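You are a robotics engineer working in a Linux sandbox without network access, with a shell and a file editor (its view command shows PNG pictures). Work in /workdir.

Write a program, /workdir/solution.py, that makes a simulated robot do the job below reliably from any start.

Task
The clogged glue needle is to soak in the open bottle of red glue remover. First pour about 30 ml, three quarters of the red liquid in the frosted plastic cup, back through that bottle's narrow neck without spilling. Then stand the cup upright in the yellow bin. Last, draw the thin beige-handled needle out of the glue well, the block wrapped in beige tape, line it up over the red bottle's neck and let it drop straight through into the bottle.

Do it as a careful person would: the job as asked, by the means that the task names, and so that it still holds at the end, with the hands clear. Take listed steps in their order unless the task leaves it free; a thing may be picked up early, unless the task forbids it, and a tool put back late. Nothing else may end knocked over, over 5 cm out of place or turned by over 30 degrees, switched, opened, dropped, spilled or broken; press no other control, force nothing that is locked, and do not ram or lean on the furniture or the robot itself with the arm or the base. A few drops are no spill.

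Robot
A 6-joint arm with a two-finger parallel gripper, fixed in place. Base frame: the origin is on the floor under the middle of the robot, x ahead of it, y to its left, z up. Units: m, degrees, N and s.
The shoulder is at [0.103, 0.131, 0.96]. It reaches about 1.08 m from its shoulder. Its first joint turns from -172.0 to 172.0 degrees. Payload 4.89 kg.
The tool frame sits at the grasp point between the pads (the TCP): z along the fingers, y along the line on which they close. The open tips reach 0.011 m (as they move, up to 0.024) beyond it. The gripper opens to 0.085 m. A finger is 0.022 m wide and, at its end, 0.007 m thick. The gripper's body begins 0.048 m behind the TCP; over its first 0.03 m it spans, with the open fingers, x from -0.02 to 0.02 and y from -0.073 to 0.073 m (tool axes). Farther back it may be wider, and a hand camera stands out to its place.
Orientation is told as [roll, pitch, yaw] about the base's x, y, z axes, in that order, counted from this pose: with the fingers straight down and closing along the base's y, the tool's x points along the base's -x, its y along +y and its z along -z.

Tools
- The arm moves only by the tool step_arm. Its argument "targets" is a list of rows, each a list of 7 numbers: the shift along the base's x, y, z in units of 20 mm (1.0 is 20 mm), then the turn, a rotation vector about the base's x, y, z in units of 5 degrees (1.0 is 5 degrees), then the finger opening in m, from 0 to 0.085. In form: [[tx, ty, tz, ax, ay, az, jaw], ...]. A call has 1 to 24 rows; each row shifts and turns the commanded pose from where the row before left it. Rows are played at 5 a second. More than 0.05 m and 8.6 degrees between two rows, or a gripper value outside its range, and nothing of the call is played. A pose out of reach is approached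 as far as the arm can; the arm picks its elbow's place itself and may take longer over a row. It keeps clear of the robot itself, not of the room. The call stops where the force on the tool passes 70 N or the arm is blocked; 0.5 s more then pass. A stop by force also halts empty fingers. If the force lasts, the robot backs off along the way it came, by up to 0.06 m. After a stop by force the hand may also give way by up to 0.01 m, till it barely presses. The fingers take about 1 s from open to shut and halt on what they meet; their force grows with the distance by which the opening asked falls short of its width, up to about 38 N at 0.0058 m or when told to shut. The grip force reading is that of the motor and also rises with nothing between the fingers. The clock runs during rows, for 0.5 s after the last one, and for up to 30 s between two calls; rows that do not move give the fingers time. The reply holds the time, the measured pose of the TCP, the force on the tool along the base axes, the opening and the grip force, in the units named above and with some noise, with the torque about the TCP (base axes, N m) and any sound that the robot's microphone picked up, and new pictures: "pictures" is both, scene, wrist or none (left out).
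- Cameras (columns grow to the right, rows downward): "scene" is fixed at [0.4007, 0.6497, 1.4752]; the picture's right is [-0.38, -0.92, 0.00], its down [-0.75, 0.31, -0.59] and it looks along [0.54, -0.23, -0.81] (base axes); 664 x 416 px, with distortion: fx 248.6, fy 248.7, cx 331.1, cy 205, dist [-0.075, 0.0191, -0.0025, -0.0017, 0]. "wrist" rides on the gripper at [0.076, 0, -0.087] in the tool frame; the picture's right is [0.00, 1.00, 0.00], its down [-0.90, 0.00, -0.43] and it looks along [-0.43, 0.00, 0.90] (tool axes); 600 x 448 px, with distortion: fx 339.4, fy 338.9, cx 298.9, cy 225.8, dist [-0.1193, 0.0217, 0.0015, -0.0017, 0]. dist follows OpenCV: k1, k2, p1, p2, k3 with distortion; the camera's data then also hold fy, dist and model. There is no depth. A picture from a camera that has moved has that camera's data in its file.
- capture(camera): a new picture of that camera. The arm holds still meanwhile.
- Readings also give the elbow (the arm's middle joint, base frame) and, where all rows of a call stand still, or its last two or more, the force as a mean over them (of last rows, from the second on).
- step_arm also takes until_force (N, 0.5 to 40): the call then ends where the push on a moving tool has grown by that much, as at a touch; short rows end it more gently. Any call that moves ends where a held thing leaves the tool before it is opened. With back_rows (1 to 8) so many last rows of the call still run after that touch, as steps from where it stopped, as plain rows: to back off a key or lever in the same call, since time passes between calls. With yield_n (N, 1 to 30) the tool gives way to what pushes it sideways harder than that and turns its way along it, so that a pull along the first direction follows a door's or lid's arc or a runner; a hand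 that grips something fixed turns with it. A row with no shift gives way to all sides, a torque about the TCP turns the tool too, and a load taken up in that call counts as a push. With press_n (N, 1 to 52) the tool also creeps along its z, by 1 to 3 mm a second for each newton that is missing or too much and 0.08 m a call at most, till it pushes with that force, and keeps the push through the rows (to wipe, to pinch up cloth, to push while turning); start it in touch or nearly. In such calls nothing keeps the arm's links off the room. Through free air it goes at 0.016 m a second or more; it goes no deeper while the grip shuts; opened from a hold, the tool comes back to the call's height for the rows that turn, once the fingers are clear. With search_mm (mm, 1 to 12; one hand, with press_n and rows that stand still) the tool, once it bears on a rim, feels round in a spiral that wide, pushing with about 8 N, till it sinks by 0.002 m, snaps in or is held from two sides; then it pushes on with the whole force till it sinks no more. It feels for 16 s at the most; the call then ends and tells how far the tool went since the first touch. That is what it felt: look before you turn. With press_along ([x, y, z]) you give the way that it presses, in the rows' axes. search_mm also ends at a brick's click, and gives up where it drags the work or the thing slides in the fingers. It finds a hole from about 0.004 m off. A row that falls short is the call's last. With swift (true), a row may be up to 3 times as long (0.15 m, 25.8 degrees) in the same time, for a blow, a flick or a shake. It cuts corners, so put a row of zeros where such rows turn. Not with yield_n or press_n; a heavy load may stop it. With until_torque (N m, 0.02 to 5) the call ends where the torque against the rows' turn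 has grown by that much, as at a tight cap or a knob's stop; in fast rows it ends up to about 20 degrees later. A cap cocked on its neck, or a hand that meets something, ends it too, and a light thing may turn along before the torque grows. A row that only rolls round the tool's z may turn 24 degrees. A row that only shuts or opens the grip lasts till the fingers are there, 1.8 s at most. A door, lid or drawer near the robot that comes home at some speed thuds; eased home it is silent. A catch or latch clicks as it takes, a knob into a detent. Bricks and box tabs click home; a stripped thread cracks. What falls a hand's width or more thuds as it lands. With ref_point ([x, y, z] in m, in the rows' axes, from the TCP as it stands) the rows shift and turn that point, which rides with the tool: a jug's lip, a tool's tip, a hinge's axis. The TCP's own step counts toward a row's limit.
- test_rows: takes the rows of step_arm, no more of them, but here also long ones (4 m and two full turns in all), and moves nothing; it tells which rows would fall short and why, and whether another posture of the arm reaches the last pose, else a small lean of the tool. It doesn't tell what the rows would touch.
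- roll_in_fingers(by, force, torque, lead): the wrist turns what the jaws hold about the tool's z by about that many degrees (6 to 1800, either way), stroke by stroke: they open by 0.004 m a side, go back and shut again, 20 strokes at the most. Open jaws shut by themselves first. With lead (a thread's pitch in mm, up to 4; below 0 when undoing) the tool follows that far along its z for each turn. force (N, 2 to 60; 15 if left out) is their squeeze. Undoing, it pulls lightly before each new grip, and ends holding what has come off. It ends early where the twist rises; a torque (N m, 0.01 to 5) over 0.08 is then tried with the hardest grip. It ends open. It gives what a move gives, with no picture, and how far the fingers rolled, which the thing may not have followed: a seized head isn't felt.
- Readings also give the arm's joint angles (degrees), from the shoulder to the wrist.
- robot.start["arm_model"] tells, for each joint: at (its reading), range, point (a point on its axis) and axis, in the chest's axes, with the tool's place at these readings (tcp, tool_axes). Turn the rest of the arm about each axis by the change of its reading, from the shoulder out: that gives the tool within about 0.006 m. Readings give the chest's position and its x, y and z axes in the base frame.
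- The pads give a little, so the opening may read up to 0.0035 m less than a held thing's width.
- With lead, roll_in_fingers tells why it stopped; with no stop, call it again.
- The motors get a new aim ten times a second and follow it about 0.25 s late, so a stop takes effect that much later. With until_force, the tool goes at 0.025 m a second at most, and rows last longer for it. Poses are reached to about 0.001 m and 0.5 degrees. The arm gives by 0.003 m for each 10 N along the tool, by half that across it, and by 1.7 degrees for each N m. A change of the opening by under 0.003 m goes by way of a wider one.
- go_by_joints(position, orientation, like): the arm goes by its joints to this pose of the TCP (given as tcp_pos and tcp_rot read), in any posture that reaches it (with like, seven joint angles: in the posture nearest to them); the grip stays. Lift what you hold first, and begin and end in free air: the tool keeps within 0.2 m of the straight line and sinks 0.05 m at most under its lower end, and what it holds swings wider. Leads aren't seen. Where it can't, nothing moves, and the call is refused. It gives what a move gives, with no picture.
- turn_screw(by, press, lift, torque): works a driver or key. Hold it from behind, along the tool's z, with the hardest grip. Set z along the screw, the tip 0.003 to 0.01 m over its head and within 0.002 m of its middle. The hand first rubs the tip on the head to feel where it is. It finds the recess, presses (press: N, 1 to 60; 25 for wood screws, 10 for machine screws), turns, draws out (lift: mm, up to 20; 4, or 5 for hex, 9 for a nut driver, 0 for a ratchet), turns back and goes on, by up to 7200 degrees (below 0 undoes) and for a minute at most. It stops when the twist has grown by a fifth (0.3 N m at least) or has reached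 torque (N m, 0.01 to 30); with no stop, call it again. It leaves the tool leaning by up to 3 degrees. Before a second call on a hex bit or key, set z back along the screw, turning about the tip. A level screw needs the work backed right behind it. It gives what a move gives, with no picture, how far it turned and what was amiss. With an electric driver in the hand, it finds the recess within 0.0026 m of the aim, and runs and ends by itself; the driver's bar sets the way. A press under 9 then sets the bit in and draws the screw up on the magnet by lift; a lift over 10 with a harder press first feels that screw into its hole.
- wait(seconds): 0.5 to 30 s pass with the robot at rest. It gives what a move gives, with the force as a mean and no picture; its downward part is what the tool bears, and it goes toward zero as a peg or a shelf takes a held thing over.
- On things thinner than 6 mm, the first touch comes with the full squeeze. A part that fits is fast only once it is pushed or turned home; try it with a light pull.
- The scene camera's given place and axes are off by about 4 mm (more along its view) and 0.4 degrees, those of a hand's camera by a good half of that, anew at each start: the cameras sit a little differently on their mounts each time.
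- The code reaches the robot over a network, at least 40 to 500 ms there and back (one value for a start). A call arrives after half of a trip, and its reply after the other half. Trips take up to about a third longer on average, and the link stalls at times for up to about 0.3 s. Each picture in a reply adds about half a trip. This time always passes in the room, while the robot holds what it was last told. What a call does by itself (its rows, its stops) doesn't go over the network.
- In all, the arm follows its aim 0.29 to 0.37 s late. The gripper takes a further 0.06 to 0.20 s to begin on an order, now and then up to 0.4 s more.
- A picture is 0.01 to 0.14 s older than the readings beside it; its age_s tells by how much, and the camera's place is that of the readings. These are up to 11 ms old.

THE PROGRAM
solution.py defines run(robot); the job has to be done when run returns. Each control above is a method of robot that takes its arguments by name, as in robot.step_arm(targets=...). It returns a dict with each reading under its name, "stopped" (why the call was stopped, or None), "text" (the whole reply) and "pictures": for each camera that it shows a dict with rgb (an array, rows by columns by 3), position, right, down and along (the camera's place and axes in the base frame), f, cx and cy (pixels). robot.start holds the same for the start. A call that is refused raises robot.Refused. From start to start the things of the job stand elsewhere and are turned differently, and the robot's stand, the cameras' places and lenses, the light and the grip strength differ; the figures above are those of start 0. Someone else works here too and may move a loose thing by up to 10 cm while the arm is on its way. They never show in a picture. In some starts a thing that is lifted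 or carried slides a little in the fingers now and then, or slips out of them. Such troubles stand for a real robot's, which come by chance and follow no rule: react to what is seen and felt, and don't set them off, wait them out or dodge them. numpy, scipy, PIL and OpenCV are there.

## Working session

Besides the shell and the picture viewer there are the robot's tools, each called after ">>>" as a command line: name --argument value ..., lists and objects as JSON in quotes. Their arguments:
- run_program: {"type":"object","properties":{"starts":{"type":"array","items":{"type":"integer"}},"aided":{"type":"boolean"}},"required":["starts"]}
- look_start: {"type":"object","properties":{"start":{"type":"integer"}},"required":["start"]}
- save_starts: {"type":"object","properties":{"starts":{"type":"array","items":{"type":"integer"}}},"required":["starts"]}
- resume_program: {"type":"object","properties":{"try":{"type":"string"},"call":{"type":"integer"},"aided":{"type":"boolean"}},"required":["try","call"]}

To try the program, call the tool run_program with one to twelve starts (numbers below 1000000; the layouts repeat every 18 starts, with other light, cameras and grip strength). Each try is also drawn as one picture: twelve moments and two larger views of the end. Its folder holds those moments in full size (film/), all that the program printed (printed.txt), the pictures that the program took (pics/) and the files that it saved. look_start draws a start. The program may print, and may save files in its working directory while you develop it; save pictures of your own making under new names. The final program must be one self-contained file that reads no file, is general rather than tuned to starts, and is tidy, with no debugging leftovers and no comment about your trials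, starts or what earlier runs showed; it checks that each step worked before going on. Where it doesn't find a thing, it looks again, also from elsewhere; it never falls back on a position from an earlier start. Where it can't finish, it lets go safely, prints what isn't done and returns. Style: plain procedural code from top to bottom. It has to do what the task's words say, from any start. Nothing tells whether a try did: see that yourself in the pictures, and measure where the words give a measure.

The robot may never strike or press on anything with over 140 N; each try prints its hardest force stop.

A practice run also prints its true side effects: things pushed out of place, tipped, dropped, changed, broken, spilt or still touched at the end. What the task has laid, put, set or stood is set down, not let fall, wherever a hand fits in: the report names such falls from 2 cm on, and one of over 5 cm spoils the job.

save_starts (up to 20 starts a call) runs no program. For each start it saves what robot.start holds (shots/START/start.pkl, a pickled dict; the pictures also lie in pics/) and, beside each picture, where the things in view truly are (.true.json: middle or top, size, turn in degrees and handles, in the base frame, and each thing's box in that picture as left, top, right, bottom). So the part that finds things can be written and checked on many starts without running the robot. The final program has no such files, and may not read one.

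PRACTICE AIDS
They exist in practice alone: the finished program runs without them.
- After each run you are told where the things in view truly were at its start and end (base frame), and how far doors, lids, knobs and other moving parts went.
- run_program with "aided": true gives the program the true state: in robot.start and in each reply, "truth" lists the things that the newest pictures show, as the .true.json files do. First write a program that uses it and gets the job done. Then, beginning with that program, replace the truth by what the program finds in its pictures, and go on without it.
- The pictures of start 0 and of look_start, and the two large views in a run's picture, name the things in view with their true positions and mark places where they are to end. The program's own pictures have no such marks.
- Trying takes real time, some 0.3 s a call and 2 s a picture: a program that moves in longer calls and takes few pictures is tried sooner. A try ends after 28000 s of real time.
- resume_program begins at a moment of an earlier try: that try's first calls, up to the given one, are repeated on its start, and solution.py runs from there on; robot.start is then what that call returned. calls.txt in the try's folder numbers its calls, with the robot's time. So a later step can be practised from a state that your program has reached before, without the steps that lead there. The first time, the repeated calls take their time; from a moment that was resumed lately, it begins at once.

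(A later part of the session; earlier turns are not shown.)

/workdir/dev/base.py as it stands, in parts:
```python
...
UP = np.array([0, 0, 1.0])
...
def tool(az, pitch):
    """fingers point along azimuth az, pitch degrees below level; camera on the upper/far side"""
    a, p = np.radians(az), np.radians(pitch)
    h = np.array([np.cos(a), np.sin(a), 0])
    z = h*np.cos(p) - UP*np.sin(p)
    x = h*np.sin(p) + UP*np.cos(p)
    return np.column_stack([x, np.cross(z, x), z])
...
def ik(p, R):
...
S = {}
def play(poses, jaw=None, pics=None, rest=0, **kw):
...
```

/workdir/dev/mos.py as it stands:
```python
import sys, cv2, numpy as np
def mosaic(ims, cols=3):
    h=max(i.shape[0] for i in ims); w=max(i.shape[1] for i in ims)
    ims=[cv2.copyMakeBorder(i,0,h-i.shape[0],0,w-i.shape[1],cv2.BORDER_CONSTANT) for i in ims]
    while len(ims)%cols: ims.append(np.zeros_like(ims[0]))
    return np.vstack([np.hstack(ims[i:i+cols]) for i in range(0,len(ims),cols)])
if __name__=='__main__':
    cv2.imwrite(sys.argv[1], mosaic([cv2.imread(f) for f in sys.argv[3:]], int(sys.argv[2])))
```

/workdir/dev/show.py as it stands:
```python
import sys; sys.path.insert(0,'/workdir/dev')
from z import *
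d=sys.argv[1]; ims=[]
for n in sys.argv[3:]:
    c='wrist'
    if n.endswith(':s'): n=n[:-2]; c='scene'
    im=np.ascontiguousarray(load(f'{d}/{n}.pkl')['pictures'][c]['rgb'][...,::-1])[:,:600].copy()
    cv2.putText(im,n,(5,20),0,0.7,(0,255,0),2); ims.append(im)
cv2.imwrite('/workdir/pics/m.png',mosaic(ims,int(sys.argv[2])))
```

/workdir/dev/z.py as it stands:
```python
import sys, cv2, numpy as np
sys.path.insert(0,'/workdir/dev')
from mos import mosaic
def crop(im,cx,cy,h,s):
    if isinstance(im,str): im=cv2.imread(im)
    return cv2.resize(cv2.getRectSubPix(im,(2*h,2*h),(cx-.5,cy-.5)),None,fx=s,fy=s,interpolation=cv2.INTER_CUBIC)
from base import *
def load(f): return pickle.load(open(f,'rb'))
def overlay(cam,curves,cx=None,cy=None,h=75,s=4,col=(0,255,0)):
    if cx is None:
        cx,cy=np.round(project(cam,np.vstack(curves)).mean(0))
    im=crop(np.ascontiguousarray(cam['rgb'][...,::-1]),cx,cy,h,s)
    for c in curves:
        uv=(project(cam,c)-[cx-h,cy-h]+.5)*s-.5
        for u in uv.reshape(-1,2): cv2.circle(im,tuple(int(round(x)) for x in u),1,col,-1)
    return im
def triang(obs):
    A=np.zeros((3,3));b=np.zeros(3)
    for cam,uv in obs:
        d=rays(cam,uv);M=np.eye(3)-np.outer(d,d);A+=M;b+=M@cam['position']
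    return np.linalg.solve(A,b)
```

View /workdir/pics/m.png

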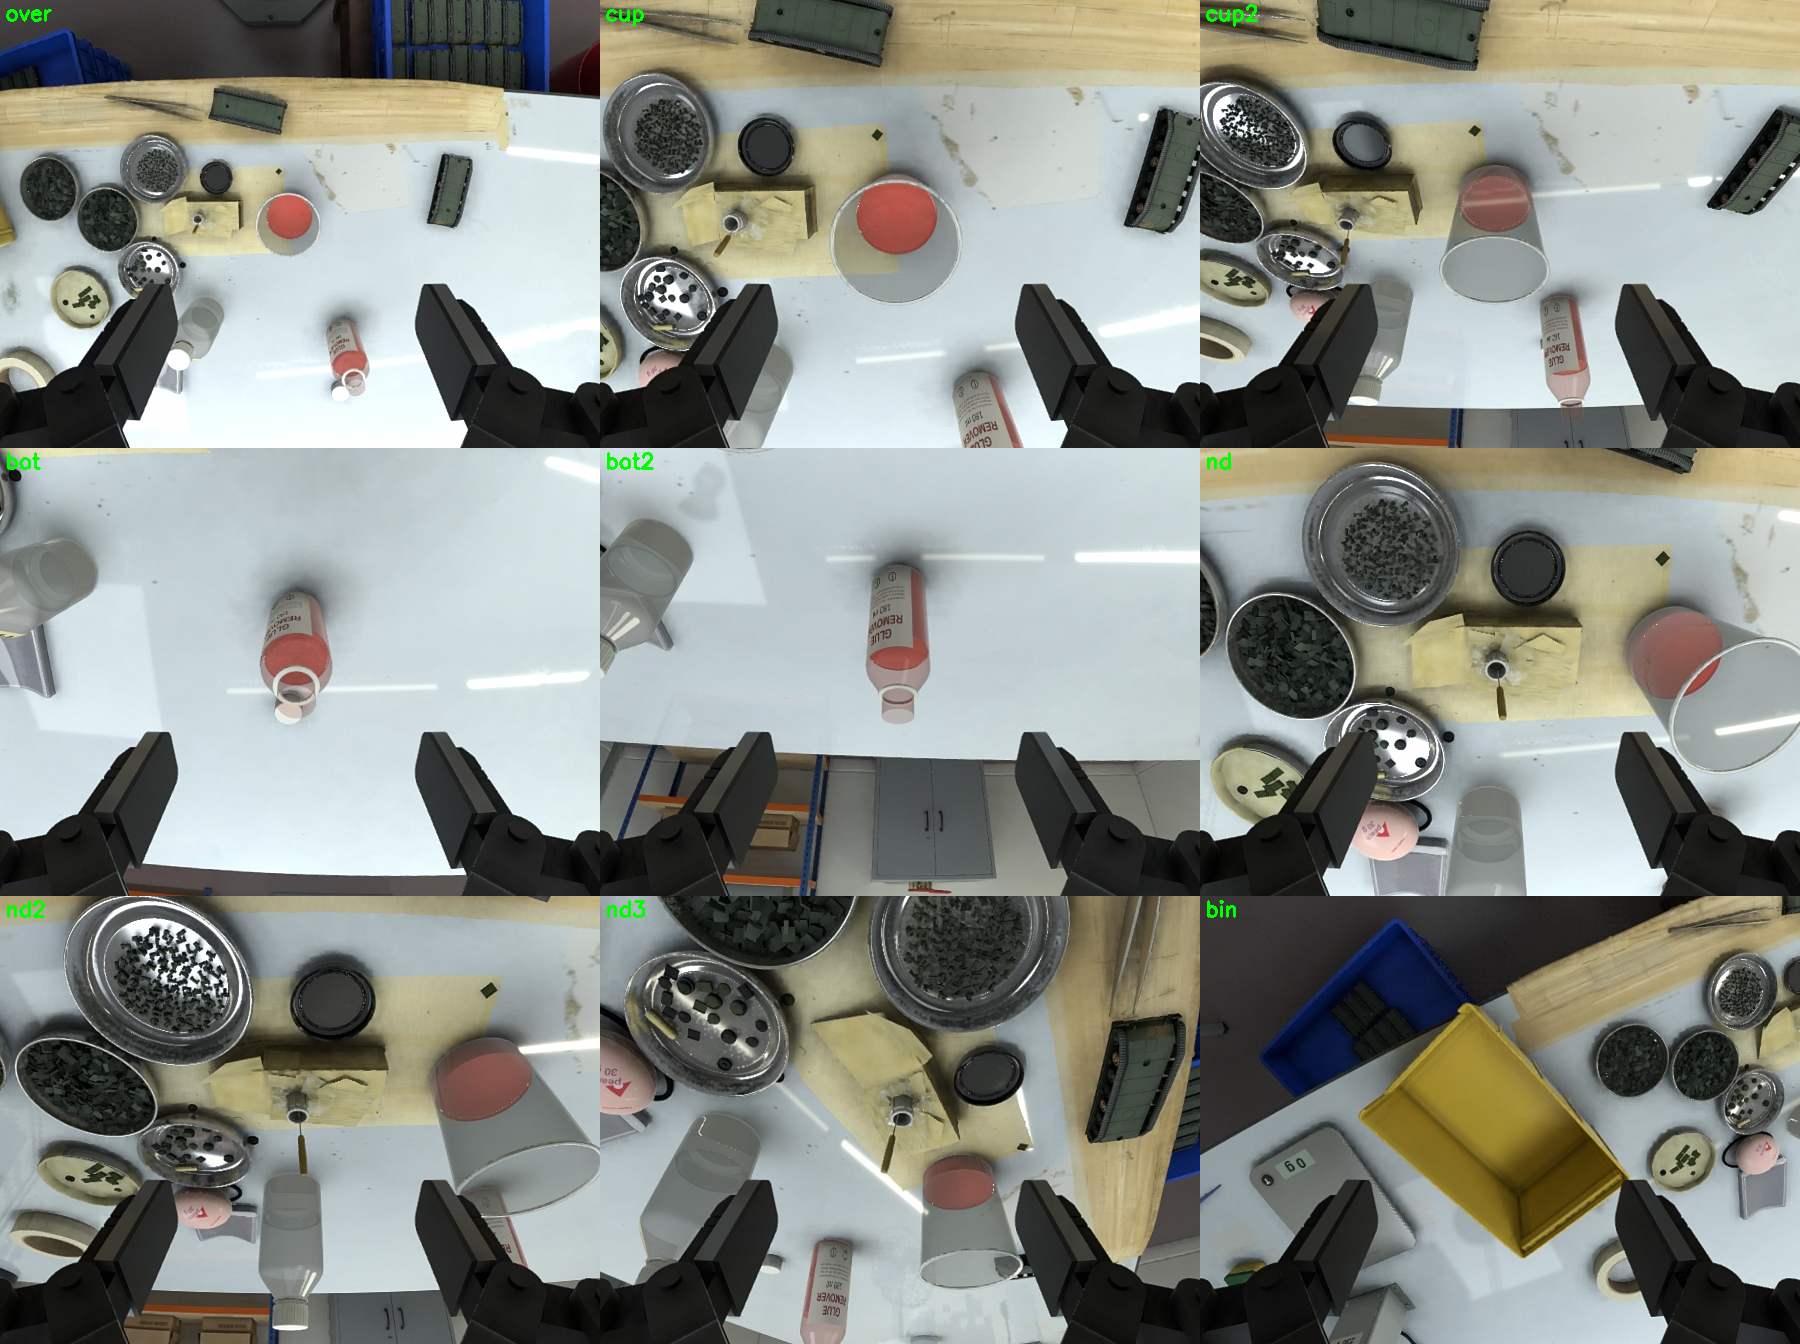

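```bash
cd /workdir; python3 dev/show.py runs/005_start0 3 at closed l2 l4 t66 t72 t78 h2 b2; python3 - <<'E'
import sys; sys.path.insert(0,'dev')
from z import *
import json
for s in range(18):
    T={}
    for c in ('scene','wrist'):
        for t in json.load(open(f'shots/{s}/pics/000_{c}.true.json'))['things']: T[t['name']]=t
    print(s,{k[:9]:(v.get('centre') or v.get('top'))[:2]+[v.get('yaw')] for k,v in T.items()})
r=load('runs/003_start0/nd.pkl'); print(r.get('truth'))
E
```

```text
0 {'frosted p': [0.497, 0.601, -27.0], 'glue remo': [0.568, 0.781, -6.0], 'reject bi': [0.83, 0.198, -26.0]}
1 {'frosted p': [0.543, 0.652, 138.0], 'glue remo': [0.742, 0.697, -67.0], 'glue need': [0.583, 0.52, -44.0]}
2 {'frosted p': [0.42, 0.758, -1.0], 'glue remo': [0.327, 0.582, -80.0], 'reject bi': [0.775, 0.16, -68.0], 'glue need': [0.512, 0.52, -44.0]}
3 {'frosted p': [0.366, 0.604, 112.0], 'glue remo': [0.344, 0.834, -163.0], 'reject bi': [0.907, 0.219, -37.0], 'glue need': [0.512, 0.52, -44.0], 'tweezer a': [0.446, 0.364, None], 'steel twe': [0.453, 0.367, 123.0], 'tank hull': [0.366, 0.462, -58.0]}
4 {'frosted p': [0.394, 0.763, 0.0], 'glue remo': [0.57, 0.74, -131.0], 'reject bi': [0.843, 0.258, -23.0], 'glue need': [0.512, 0.52, -44.0]}
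5 {'frosted p': [0.293, 0.813, 26.0], 'glue remo': [0.25, 0.602, 139.0], 'glue need': [0.441, 0.52, -44.0]}
6 {'frosted p': [0.334, 0.687, -87.0], 'glue remo': [0.465, 0.677, -77.0], 'reject bi': [0.728, 0.245, -55.0], 'glue need': [0.512, 0.591, -44.0], 'steel twe': [0.453, 0.438, 123.0], 'tweezer a': [0.446, 0.435, None]}
7 {'frosted p': [0.387, 0.627, 104.0], 'glue remo': [0.538, 0.86, 27.0]}
8 {'frosted p': [0.324, 0.764, 63.0], 'glue remo': [0.45, 0.774, -147.0], 'reject bi': [0.742, 0.119, -139.0], 'glue need': [0.476, 0.485, -44.0], 'lid': [0.583, 0.582, 115.0], 'hook dish': [0.476, 0.388, -45.0], 'steel twe': [0.417, 0.332, 123.0], 'tweezer a': [0.41, 0.329, None], 'plate dis': [0.575, 0.387, -45.0], 'taped glu': [0.479, 0.479, -45.0], 'black dip': [0.424, 0.458, -45.0], 'tank hull': [0.331, 0.427, -58.0], 'hatch dis': [0.605, 0.294, -45.0], 'glue bott': [0.583, 0.582, 115.0], 'wheel dis': [0.591, 0.48, -45.0], 'spare whe': [0.552, 0.507, -45.0]}
9 {'frosted p': [0.331, 0.827, -167.0], 'glue remo': [0.381, 0.935, -106.0], 'glue need': [0.476, 0.556, -44.0], 'tweezer a': [0.41, 0.4, None], 'steel twe': [0.417, 0.403, 123.0]}
10 {'frosted p': [0.387, 0.646, 70.0], 'glue remo': [0.576, 0.702, 119.0], 'glue need': [0.547, 0.556, -44.0], 'tweezer a': [0.481, 0.4, None]}
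11 {'frosted p': [0.331, 0.691, 178.0], 'glue remo': [0.387, 0.798, -140.0], 'reject bi': [0.793, 0.233, -141.0]}
12 {'frosted p': [0.286, 0.633, -28.0], 'glue remo': [0.377, 0.573, 50.0], 'glue need': [0.512, 0.52, -44.0], 'tank hull': [0.366, 0.462, -58.0], 'tweezer a': [0.446, 0.364, None], 'steel twe': [0.453, 0.367, 123.0]}
13 {'frosted p': [0.44, 0.765, -175.0], 'glue remo': [0.391, 0.853, 129.0]}
14 {'frosted p': [0.337, 0.663, 91.0], 'glue remo': [0.407, 0.849, -49.0], 'reject bi': [0.836, 0.232, -133.0], 'glue need': [0.512, 0.52, -44.0], 'tweezer a': [0.446, 0.364, None], 'steel twe': [0.453, 0.367, 123.0], 'tank hull': [0.366, 0.462, -58.0], 'hook dish': [0.512, 0.424, -45.0], 'black dip': [0.46, 0.493, -45.0], 'hatch dis': [0.641, 0.329, -45.0], 'taped glu': [0.514, 0.514, -45.0], 'plate dis': [0.611, 0.422, -45.0]}
15 {'frosted p': [0.412, 0.703, -29.0], 'glue remo': [0.297, 0.605, 151.0], 'reject bi': [0.835, 0.234, 34.0], 'glue need': [0.477, 0.485, -44.0], 'tweezer a': [0.411, 0.329, None], 'tank hull': [0.331, 0.427, -58.0], 'steel twe': [0.417, 0.332, 123.0], 'hook dish': [0.477, 0.388, -45.0], 'black dip': [0.425, 0.458, -45.0], 'armour pl': [0.359, 0.512, 5.0], 'taped glu': [0.479, 0.479, -45.0]}
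16 {'frosted p': [0.471, 0.678, 176.0], 'glue remo': [0.572, 0.823, -78.0], 'reject bi': [0.93, 0.301, -124.0], 'glue need': [0.547, 0.556, -44.0]}
17 {'frosted p': [0.523, 0.69, 37.0], 'glue remo': [0.507, 0.892, -150.0], 'glue need': [0.547, 0.556, -44.0]}
[{'name': 'frosted plastic cup', 'centre': [0.497, 0.601, 0.793], 'size': [0.075, 0.073, 0.086], 'yaw': -27.0, 'tilt': 0, 'foot_top_z': [0.75, 0.836]}, {'name': 'glue remover bottle', 'centre': [0.568, 0.781, 0.816], 'size': [0.047, 0.047, 0.133], 'yaw': -6.0, 'tilt': 0, 'foot_top_z': [0.75, 0.883]}, {'name': 'glue needle', 'centre': [0.582, 0.521, 0.788], 'size': [0.004, 0.004, 0.068], 'yaw': -44.0, 'tilt': 15, 'foot_top_z': [0.754, 0.821]}, {'name': 'taped glue well', 'centre': [0.585, 0.514, 0.769], 'size': [0.111, 0.058, 0.039], 'yaw': -45.0, 'tilt': 0, 'foot_top_z': [0.75, 0.789]}, {'name': 'black dipping cap', 'centre': [0.531, 0.493, 0.754], 'size': [0.045, 0.045, 0.008], 'yaw': -45.0, 'tilt': 0, 'foot_top_z': [0.75, 0.758]}, {'name': 'tow hook', 'centre': [0.584, 0.45, 0.754], 'size': [0.005, 0.003, 0.001], 'yaw': 5.0, 'tilt': 0, 'foot_top_z': [0.753, 0.754]}, {'name': 'tow hook', 'centre': [0.595, 0.453, 0.754], 'size': [0.005, 0.003, 0.001], 'yaw': -58.0, 'tilt': 0, 'foot_top_z': [0.753, 0.754]}, {'name': 'tow hook', 'centre': [0.567, 0.45, 0.754], 'size': [0.005, 0.003, 0.001], 'yaw': -47.0, 'tilt': 0, 'foot_top_z': [0.753, 0.754]}, {'name': 'tow hook', 'centre': [0.585, 0.446, 0.754], 'size': [0.005, 0.003, 0.001], 'yaw': 93.0, 'tilt': 0, 'foot_top_z': [0.753, 0.754]}, {'name': 'tow hook', 'centre': [0.565, 0.444, 0.754], 'size': [0.005, 0.003, 0.001], 'yaw': -45.0, 'tilt': 0, 'foot_top_z': [0.753, 0.754]}, {'name': 'tow hook', 'centre': [0.571, 0.442, 0.752], 'size': [0.005, 0.003, 0.001], 'yaw': -43.0,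 'tilt': 0, 'foot_top_z': [0.751, 0.753]}, {'name': 'tow hook', 'centre': [0.558, 0.441, 0.754], 'size': [0.005, 0.003, 0.001], 'yaw': 92.0, 'tilt': 0, 'foot_top_z': [0.753, 0.754]}, {'name': 'tow hook', 'centre': [0.576, 0.438, 0.754], 'size': [0.005, 0.003, 0.001], 'yaw': -164.0, 'tilt': 0, 'foot_top_z': [0.753, 0.754]}, {'name': 'tow hook', 'centre': [0.569, 0.438, 0.754], 'size': [0.005, 0.003, 0.001], 'yaw': 19.0, 'tilt': 0, 'foot_top_z': [0.753, 0.754]}, {'name': 'tow hook', 'centre': [0.605, 0.443, 0.754], 'size': [0.005, 0.003, 0.001], 'yaw': 121.0, 'tilt': 0, 'foot_top_z': [0.753, 0.754]}, {'name': 'tow hook', 'centre': [0.588, 0.438, 0.754], 'size': [0.005, 0.003, 0.001], 'yaw': 35.0, 'tilt': 0, 'foot_top_z': [0.753, 0.754]}]
```

View /workdir/pics/m.png

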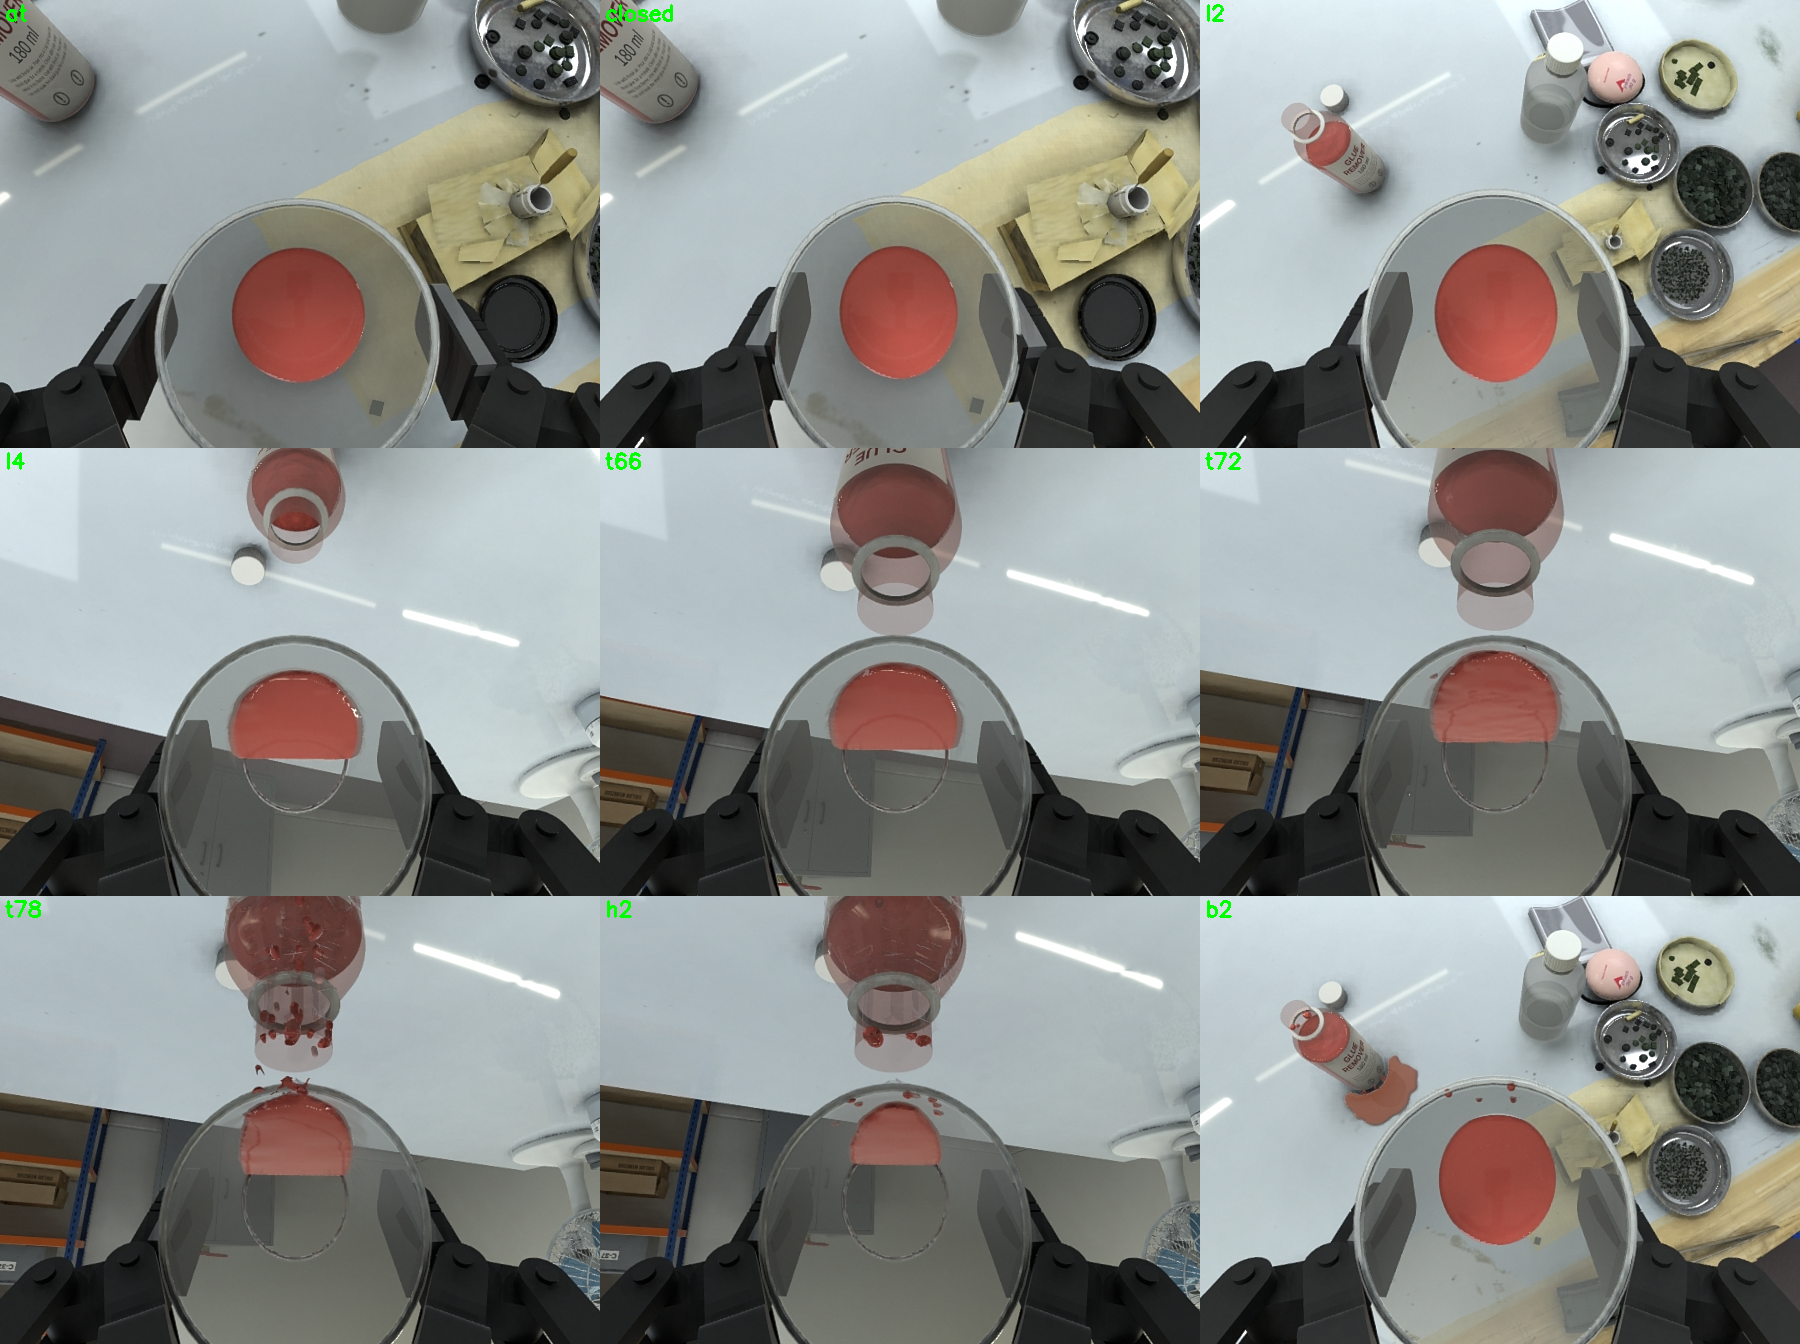

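```bash
cd /workdir; python3 - <<'E'
import sys; sys.path.insert(0,'dev')
from z import *
import glob
for s in range(18):
    r=load(f'shots/{s}/start.pkl')
    print(s,r['tcp_pos'],r['tcp_rot'],r['chest position'],np.round(r['chest axes'][0],4),r['joint angles'])
print(r['arm_model']); print(r.keys())
T={}
for f in glob.glob('runs/003_start0/*.pkl')+glob.glob('runs/005_start0/*.pkl')+glob.glob('runs/011_start0/*.pkl'):
    for t in load(f).get('truth') or []: T[t['name']]=t
for k,t in T.items():
    if t.get('foot_top_z',[0,1])[1]>0.775: print(t)
E
```

```text
0 [0.5278, -0.0109, 1.1687] [0.0, 0.0, 0.1] [0.0, 0.0, 0.9599] [1.     0.0004 0.    ] [-18.0, -5.8, 0.0, 91.7, 85.9, 90.0, -18.1]
1 [0.1387, 0.4561, 1.2019] [0.0, 0.0, 0.0] [0.0, 0.0002, 0.9601] [1. 0. 0.] [63.4, -5.9, 0.0, 87.0, 81.0, 90.0, 63.4]
2 [0.4141, 0.3007, 1.2079] [0.0, 0.0, 0.0] [-0.0, -0.0001, 0.9601] [1. 0. 0.] [23.5, -5.6, 0.0, 85.7, 80.2, 90.0, 23.5]
3 [0.3556, 0.3071, 1.1821] [0.0, 0.0, 0.0] [-0.0001, 0.0, 0.9599] [1. 0. 0.] [27.8, -11.5, 0.0, 94.5, 83.0, 90.0, 27.8]
4 [0.486, 0.0429, 1.2237] [0.0, 0.0, 0.1] [-0.0003, 0.0, 0.9598] [1.     0.0004 0.    ] [-12.5, -10.2, 0.0, 87.3, 77.1, 90.0, -12.5]
5 [0.0713, 0.4805, 1.1633] [0.0, 0.0, 0.0] [0.0, 0.0002, 0.9599] [1. 0. 0.] [72.4, -4.0, 0.0, 90.9, 86.9, 90.0, 72.4]
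6 [0.4294, 0.3189, 1.1875] [0.0, 0.0, 0.0] [0.0001, -0.0001, 0.9599] [1. 0. 0.] [24.9, -2.7, 0.0, 86.1, 83.4, 90.0, 24.8]
7 [0.009, 0.5774, 1.1357] [0.0, 0.0, 0.0] [0.0002, -0.0001, 0.9599] [1.     0.0004 0.    ] [81.7, 9.7, 0.0, 80.5, 90.2, 90.0, 81.6]
8 [0.4801, 0.3679, 1.1617] [0.0, 0.0, 0.0] [-0.0002, -0.0, 0.96] [1.     0.0004 0.    ] [27.3, 6.9, 0.0, 79.9, 86.8, 90.0, 27.3]
9 [0.403, 0.3896, 1.2022] [0.0, 0.0, 0.0] [0.0, 0.0001, 0.9599] [1.     0.0004 0.    ] [33.6, 1.9, 0.0, 79.4, 81.3, 90.0, 33.6]
10 [0.3994, 0.3537, 1.196] [0.0, 0.0, 0.0] [0.0001, -0.0, 0.9602] [1. 0. 0.] [30.3, -2.3, 0.0, 84.5, 82.2, 90.0, 30.3]
11 [0.5162, 0.0788, 1.1644] [0.0, 0.0, 0.0] [0.0001, 0.0, 0.96] [1.     0.0004 0.    ] [-7.1, -6.5, 0.0, 93.0, 86.5, 90.0, -7.1]
12 [0.2626, 0.3942, 1.1605] [0.0, 0.0, 0.0] [-0.0002, -0.0, 0.9599] [1. 0. 0.] [45.2, -9.3, 0.0, 95.9, 86.6, 90.0, 45.2]
13 [0.518, 0.067, 1.1396] [0.0, 0.0, 0.0] [-0.0, -0.0001, 0.9599] [1.     0.0004 0.    ] [-8.5, -6.6, 0.0, 96.7, 90.1, 90.0, -8.5]
14 [0.4058, 0.2945, 1.1234] [0.0, 0.0, 0.0] [0.0001, 0.0, 0.9601] [1. 0. 0.] [23.3, -7.8, 0.0, 100.1, 92.3, 90.0, 23.3]
15 [0.3206, 0.313, 1.1187] [0.0, 0.0, 0.0] [0.0, 0.0, 0.9599] [1. 0. 0.] [31.0, -14.6, 0.0, 106.1, 91.5, 90.0, 31.0]
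16 [0.4796, 0.0177, 1.2143] [0.0, 0.0, 0.1] [0.0001, -0.0001, 0.9599] [1.     0.0004 0.    ] [-16.2, -11.7, 0.0, 89.9, 78.3, 90.0, -16.3]
17 [0.3035, 0.3645, 1.2138] [0.0, -0.1, 0.1] [-0.0, 0.0001, 0.9601] [1.     0.0004 0.    ] [38.5, -9.1, 0.0, 87.9, 78.8, 90.0, 38.4]
{'at': [38.47, -9.11, 0.0, 87.91, 78.83, 90.05, 38.43], 'range': [[-170.0, 170.0], [-95.0, 112.0], [0.0, 0.0], [2.0, 164.0], [-66.0, 273.0], [-170.0, 170.0], [-175.0, 175.0]], 'point': [[0.06, 0.0, 0.0], [-0.0259, 0.108, 0.0], [-0.0259, 0.108, 0.0], [0.0029, -0.0364, 0.4196], [0.304, 0.2028, 0.4958], [0.225, 0.3023, 0.4958], [0.3034, 0.3644, 0.3959]], 'axis': [[0.0, 0.0, 1.0], [-0.6221, 0.7829, 0.0], [0.0, 0.0, 0.0], [-0.6221, 0.7829, 0.0], [0.6221, -0.7829, 0.0], [-0.7829, -0.6221, -0.0006], [0.001, -0.0003, -1.0]], 'slides': [False, False, False, False, False, False, False], 'tcp': [0.3035, 0.3644, 0.2538], 'tool_axes': [[-1.0, -0.0008, -0.001], [-0.0008, 1.0, -0.0003], [0.001, -0.0003, -1.0]]}
dict_keys(['stopped', 'text', 'clock', 'tcp_pos', 'tcp_rot', 'force', 'wrist_torque', 'gripper_width', 'gripper_force', 'joint angles', 'elbow', 'chest position', 'chest axes', 'pictures', 'arm_model'])
{'name': 'frosted plastic cup', 'centre': [0.497, 0.601, 0.793], 'size': [0.075, 0.073, 0.086], 'yaw': -27.0, 'tilt': 0, 'foot_top_z': [0.75, 0.836]}
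{'name': 'glue remover bottle', 'centre': [0.568, 0.781, 0.816], 'size': [0.047, 0.047, 0.133], 'yaw': -6.0, 'tilt': 0, 'foot_top_z': [0.75, 0.883]}
{'name': 'glue needle', 'centre': [0.582, 0.521, 0.788], 'size': [0.004, 0.004, 0.068], 'yaw': -44.0, 'tilt': 15, 'foot_top_z': [0.754, 0.821]}
{'name': 'taped glue well', 'centre': [0.585, 0.514, 0.769], 'size': [0.111, 0.058, 0.039], 'yaw': -45.0, 'tilt': 0, 'foot_top_z': [0.75, 0.789]}
{'name': 'lid', 'centre': [0.689, 0.617, 0.868], 'size': [0.028, 0.028, 0.016], 'yaw': 115.0, 'tilt': 0, 'foot_top_z': [0.86, 0.876]}
{'name': 'glue bottle', 'centre': [0.689, 0.617, 0.811], 'size': [0.055, 0.055, 0.123], 'yaw': 115.0, 'tilt': 0, 'foot_top_z': [0.75, 0.873]}
{'name': 'domed cream lid', 'centre': [0.76, 0.561, 0.779], 'size': [0.061, 0.058, 0.019], 'yaw': -45.0, 'tilt': 0, 'foot_top_z': [0.769, 0.788]}
{'name': 'hair tie', 'centre': [0.761, 0.558, 0.752], 'corners': [[0.751, 0.592, 0.752], [0.729, 0.576, 0.752], [0.775, 0.525, 0.752], [0.793, 0.545, 0.752]], 'top_z': 0.752}
{'name': 'bag of spare wheels', 'centre': [0.805, 0.62, 0.754], 'corners': [[0.82, 0.676, 0.75], [0.75, 0.62, 0.75], [0.794, 0.565, 0.75], [0.864, 0.622, 0.75]], 'top_z': 0.759}
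{'name': 'reject bin', 'centre': [0.83, 0.198, 0.812], 'size': [0.15, 0.235, 0.125], 'yaw': -26.0, 'tilt': 0, 'foot_top_z': [0.75, 0.875], 'handles': [[0.779, 0.096, 0.815]]}
{'name': 'tweezer arm', 'centre': [0.516, 0.364, 0.757], 'handles': [[0.511, 0.37, 0.757]], 'moves': 'turns', 'axis': [0.0, 0.0, -1.0], 'pivot': [0.548, 0.322, 0.757], 'now': -0.0, 'shut_open': [0.0, 6.0]}
```

```bash
cd /workdir; ls runs/005_start0 runs/005_start0/film
```

```text
runs/005_start0:
at.pkl
b1.pkl
b2.pkl
calls.txt
closed.pkl
down.pkl
end.pkl
film
film.png
h0.pkl
h1.pkl
h2.pkl
l1.pkl
l2.pkl
l3.pkl
l4.pkl
l5.pkl
pics
pre.pkl
printed.txt
solution.py
t64.pkl
t66.pkl
t68.pkl
t70.pkl
t72.pkl
t74.pkl
t76.pkl
t78.pkl
t80.pkl

runs/005_start0/film:
00_0s.png
01_17s.png
02_31s.png
03_41s.png
04_58s.png
05_65s.png
06_70s.png
07_76s.png
08_86s.png
09_97s.png
10_115s.png
11_127s.png
```

View /workdir/runs/005_start0/film.png

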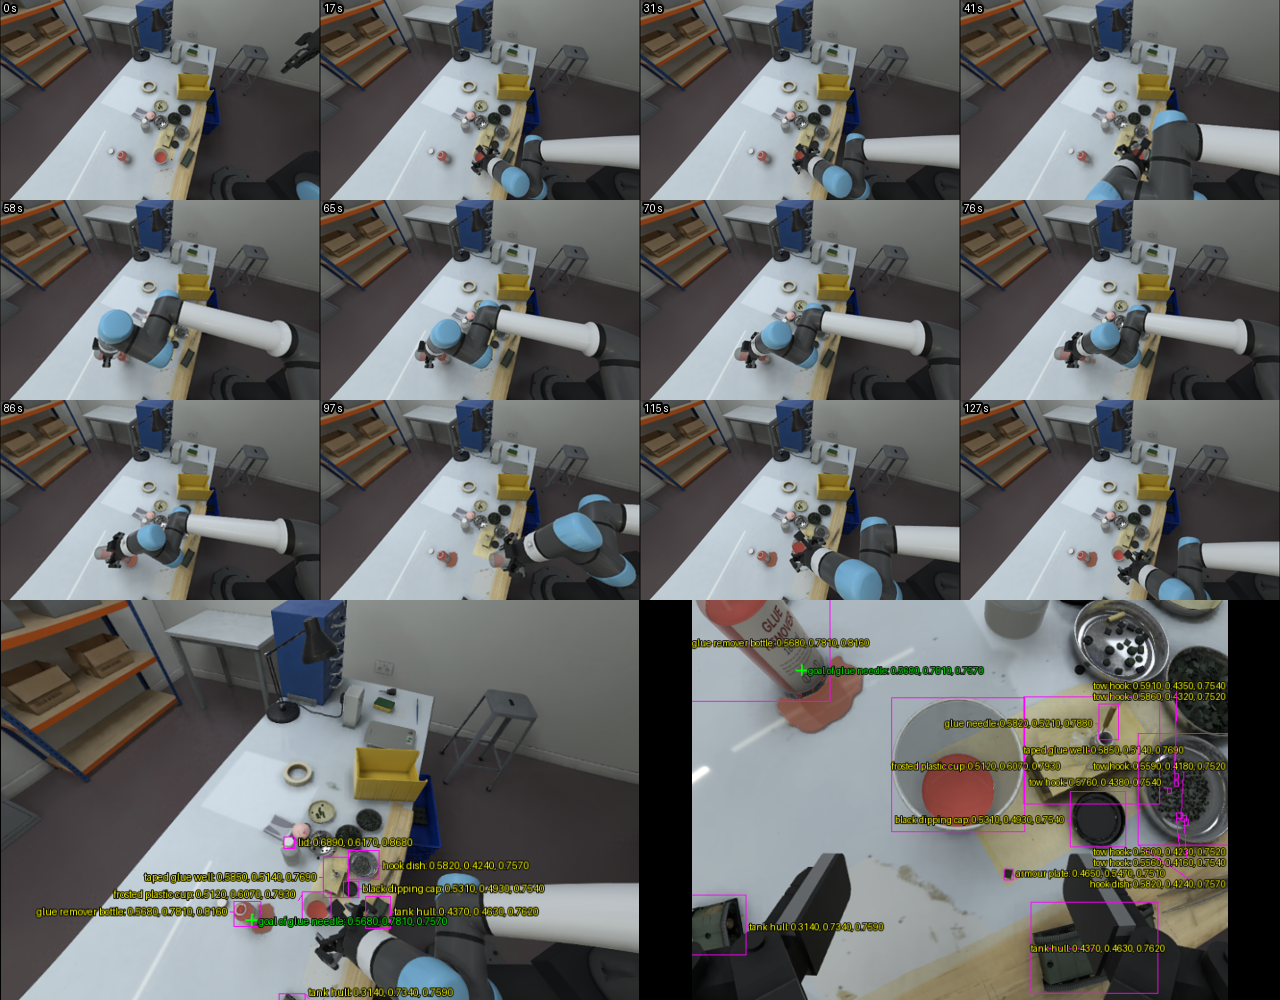

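```bash
mkdir -p /workdir/src; cd /workdir; cat > dev/plan.py <<'E'
HAND = np.array([[0, 0.052, -0.06, 0.023], [0, -0.052, -0.06, 0.023], [0, 0.02, -0.068, 0.023], [0, -0.02, -0.068, 0.023],
                 [0, 0.025, -0.1, 0.033], [0, -0.025, -0.1, 0.033], [0, 0, -0.125, 0.04], [0, 0, -0.17, 0.045], [0, 0, -0.242, 0.065],
                 [0.085, 0, -0.105, 0.035], [0.05, 0, -0.125, 0.03], [-0.052, 0, -0.125, 0.03]])
def clearance(p, R, jaw, posts):
    fingers = [[0, s*(jaw/2+y), z, r] for s in (-1, 1) for y, z, r in ((0, 0, 0.012), (0.008, -0.025, 0.016))]
    balls = np.vstack([HAND, fingers])
    c = p+balls[:, :3]@R.T
    posts = np.asarray(posts)
    side = np.linalg.norm(c[:, None, :2]-posts[:, :2], axis=-1)-posts[:, 2]
    above = c[:, 2:]-posts[:, 3]
    gap = np.hypot(np.maximum(side, 0), np.maximum(above, 0))+np.minimum(np.maximum(side, above), 0)
    return (gap-balls[:, 3:]).min()
def level(az): return np.array([np.cos(np.radians(az)), np.sin(np.radians(az)), 0])
def reachable(p, az, pitch, lim=0.795):
    q, D = ik(p, tool(az, pitch))
    return D < lim and abs(az-q[0]-180) < 150 and 35 < q[4] < 145 and abs(q[5]) < 160
def bin_posts(c, yaw):
    u, v = level(yaw), level(yaw+90)
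    pts = [c+u*s*0.072+v*t for s in (-1, 1) for t in np.linspace(-0.115, 0.115, 17)]+[c+v*s*0.115+u*t for s in (-1, 1) for t in np.linspace(-0.06, 0.06, 9)]
    return [[*q[:2], 0.006, 0.875] for q in pts]
def inreach(p, R):
    for _ in range(4):
        ex = ik(p, R)[1]-0.803
        if ex <= 0: break
        d = p-[0.06, 0, p[2]]; p = p-ex*d/np.linalg.norm(d)
    return p
def mv(p, az=None, pitch=None, ref=np.zeros(3), step=0.03, turn=6.0, ease=True, **kw):
    az = S['az'] if az is None else az; pitch = S['pitch'] if pitch is None else pitch
    p0 = S['p']+S['R']@ref; p = np.asarray(p, float)
    n = max(1, int(np.ceil((1.6 if ease else 1)*max(np.linalg.norm(p-p0)/step, np.hypot(az-S['az'], pitch-S['pitch'])/turn))))
    L = []
    for i in range(1, n+1):
        t = (1-np.cos(np.pi*i/n))/2 if ease else i/n
        R = tool(S['az']+t*(az-S['az']), S['pitch']+t*(pitch-S['pitch']))
        L.append((inreach(p0+t*(p-p0)-R@ref, R), R))
    S['az'], S['pitch'] = az, pitch
    return play(L, **kw)
def bearing(p): return np.degrees(np.arctan2(p[1], p[0]-0.06))
def plan_grasp(g, P, posts):
    best = []
    for az in np.arange(60, 440, 5.):
        R = tool(az, P)
        if not (reachable(g, az, P) and reachable(g+UP*0.17, az, P, 0.803)): continue
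        c = min(clearance(g+UP*d, R, 0.085, posts) for d in (0, 0.03))
        best.append((min(c, 0.03)-abs(az-bearing(g)-180)*5e-5, az, c))
    return max(best)[1:]
def plan_pour(neck, P, lip, posts):
    best = []
    for az in np.arange(60, 440, 5.):
        Q = [(neck+UP*h-tool(az, P+t)@lip, P+t) for t, h in ((55, 0.06), (66, 0.006), (88, 0.006))]
        if not all(reachable(p, az, t) for p, t in Q): continue
        c = min(clearance(p, tool(az, t), 0.07, posts) for p, t in Q)
        best.append((min(c, 0.035)-abs(az-bearing(neck)-175)*1e-4, az, c))
    return max(best)[1:]
def plan_bin(c, yaw, P):
    best = []; posts = bin_posts(c, yaw)
    for az in yaw+np.arange(-180, 720, 180.):
      for da in (-15, 0, 15):
        for a in (-0.03, -0.015, 0, 0.015, 0.03):
            for b in (0, 0.005, 0.01):
                p = np.r_[c[:2], 0.82]+level(yaw+90)*a+level(az)*b
                if not (reachable(p, az+da, P) and reachable(p+UP*0.14, az+da, P, 0.81)): continue
                k = min(clearance(p, tool(az+da, P), 0.085, posts), 0.03-b)
                best.append((k, az+da, a, b))
    return max(best) if best else None
E
python3 - <<'E'
import sys; sys.path.insert(0,'dev')
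from z import *
import json,glob
exec(open('dev/plan.py').read())
L={}
for s in range(18):
    T={}
    for c in ('scene','wrist'):
        for t in json.load(open(f'shots/{s}/pics/000_{c}.true.json'))['things']: T[t['name']]=t
    for f in glob.glob(f'runs/004_start{s}/o?.pkl'):
        for t in load(f).get('truth') or []: T[t['name']]=t
    g=lambda n: np.array(T[n].get('centre') or T[n].get('top'))
    L[s]=dict(cup=g('frosted plastic cup'),bot=g('glue remover bottle'),bin=g('reject bin'),yaw=T['reject bin']['yaw'],nd=g('glue needle'))
pickle.dump(L,open('dev/layouts.pkl','wb'))
for s,l in L.items():
    fixed=[[*l['nd'][:2],0.015,0.823],[*l['nd'][:2],0.06,0.79],[*(l['nd'][:2]+[.107,.097]),0.028,0.876]]
    out=[]
    for P in (60,68,75):
        lip=tool(0,P).T@np.array([0.036,0,0.02])
        a=plan_grasp(np.r_[l['cup'][:2],0.816],P,fixed+[[*l['bot'][:2],0.024,0.883]])
        b=plan_pour(np.r_[l['bot'][:2],0.883],P,lip,fixed)
        c=plan_bin(l['bin'],l['yaw'],P)
        out.append(f"{a[0]:.0f}/{a[1]*1e3:.0f} {b[0]:.0f}/{b[1]*1e3:.0f} "+(f"{c[1]:.0f}/{c[0]*1e3:.0f}" if c else 'none'))
    print(s,round(np.linalg.norm(l['bin'][:2]-[.06,0]),2),' | '.join(out))
E
```

```text
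Traceback (most recent call last):
  File "<stdin>", line 13, in <module>
  File "<stdin>", line 12, in <lambda>
KeyError: 'glue needle'
```

```bash
cd /workdir; cat > dev/t_plan.py <<'E'
import sys; sys.path.insert(0,'dev')
from z import *
import json,glob
exec(open('dev/plan.py').read())
L={}
for s in range(18):
    T={'glue needle':{'centre':[0.582,0.521,0.788] if s==0 else [0.512,0.52,0.788]}}
    for c in ('scene','wrist'):
        for t in json.load(open(f'shots/{s}/pics/000_{c}.true.json'))['things']: T[t['name']]=t
    for f in glob.glob(f'runs/004_start{s}/o?.pkl'):
        for t in load(f).get('truth') or []: T[t['name']]=t
    g=lambda n: np.array(T[n].get('centre') or T[n].get('top'))
    L[s]=dict(cup=g('frosted plastic cup'),bot=g('glue remover bottle'),bin=g('reject bin'),yaw=T['reject bin']['yaw'],nd=g('glue needle'))
pickle.dump(L,open('dev/layouts.pkl','wb'))
for s,l in L.items():
    fixed=[[*l['nd'][:2],0.015,0.823],[*l['nd'][:2],0.06,0.775],[*(l['nd'][:2]+[.107,.097]),0.028,0.876]]
    out=[]
    for P in (60,68,75):
        lip=tool(0,P).T@np.array([0.036,0,0.02])
        a=plan_grasp(np.r_[l['cup'][:2],0.816],P,fixed+[[*l['bot'][:2],0.024,0.883]])
        b=plan_pour(np.r_[l['bot'][:2],0.883],P,lip,fixed)
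        c=plan_bin(l['bin'],l['yaw'],P)
        out.append(f"{a[0]:.0f}/{a[1]*1e3:.0f} {b[0]:.0f}/{b[1]*1e3:.0f} "+(f"{c[1]:.0f}/{c[0]*1e3:.0f}" if c else 'none'))
    print(s,round(np.linalg.norm(l['bin'][:2]-[.06,0]),2),l['yaw'],' | '.join(out))
E
python3 dev/t_plan.py
```

```text
0 0.8 -26.0 265/37 230/120 334/5 | 235/32 230/116 154/14 | 235/32 230/112 334/22Traceback (most recent call last):
  File "/workdir/dev/t_plan.py", line 21, in <module>
    b=plan_pour(np.r_[l['bot'][:2],0.883],P,lip,fixed)
  File "<string>", line 54, in plan_pour
ValueError: max() iterable argument is empty
```

```bash
cd /workdir; sed -i 's/    return max(best)\[1:\]/    return max(best)[1:] if best else (0,0)/; s/((55, 0.06), (66/((60, 0.04), (66/' dev/plan.py; sed -i 's/(60,68,75)/(62,68,74)/' dev/t_plan.py; python3 dev/t_plan.py
```

```text
0 0.8 -26.0 255/34 230/119 334/8 | 235/32 230/116 154/14 | 235/32 230/113 154/21
1 0.82 -57.0 300/73 0/0 303/8 | 290/76 200/5 123/14 | 280/65 185/25 123/21
2 0.73 -68.0 325/108 240/156 292/8 | 320/109 240/156 292/14 | 315/110 240/156 292/21
3 0.87 -37.0 245/66 245/239 323/8 | 245/66 245/234 323/14 | 245/66 245/230 323/21
4 0.82 -23.0 325/112 230/67 337/8 | 320/102 230/61 337/14 | 310/97 230/56 337/21
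5 0.7 -67.0 335/129 245/168 293/8 | 335/126 245/168 113/14 | 330/127 245/166 293/21
6 0.71 -55.0 265/37 235/75 125/8 | 255/30 235/75 125/14 | 250/30 235/71 305/21
7 0.81 -134.0 240/112 0/0 46/8 | 240/113 235/187 46/14 | 240/113 235/184 226/21
8 0.69 -139.0 315/62 240/142 221/8 | 310/58 240/139 41/14 | 290/39 240/135 221/21
9 0.78 3.0 345/34 0/0 168/-1 | 345/31 245/243 183/14 | 350/32 245/238 183/21
10 0.83 -13.0 245/79 230/37 332/6 | 245/79 230/37 332/13 | 245/79 230/37 332/20
11 0.77 -141.0 340/34 245/191 39/8 | 340/31 245/185 219/14 | 280/33 245/179 219/21
12 0.72 -51.0 255/30 235/117 129/8 | 260/32 235/117 309/14 | 265/34 235/117 309/21
13 0.84 102.0 155/47 245/221 102/8 | 155/44 245/216 282/14 | 160/39 245/211 282/21
14 0.81 -133.0 245/43 245/214 47/8 | 245/55 245/209 47/14 | 245/69 245/205 227/21
15 0.81 34.0 295/68 245/174 34/8 | 285/74 245/168 34/14 | 245/65 245/159 214/21
16 0.92 -124.0 295/71 235/104 56/8 | 285/76 235/100 56/14 | 255/57 235/96 56/21
17 0.9 -30.0 310/61 0/0 330/8 | 305/64 0/0 330/14 | 300/65 240/178 330/21
```

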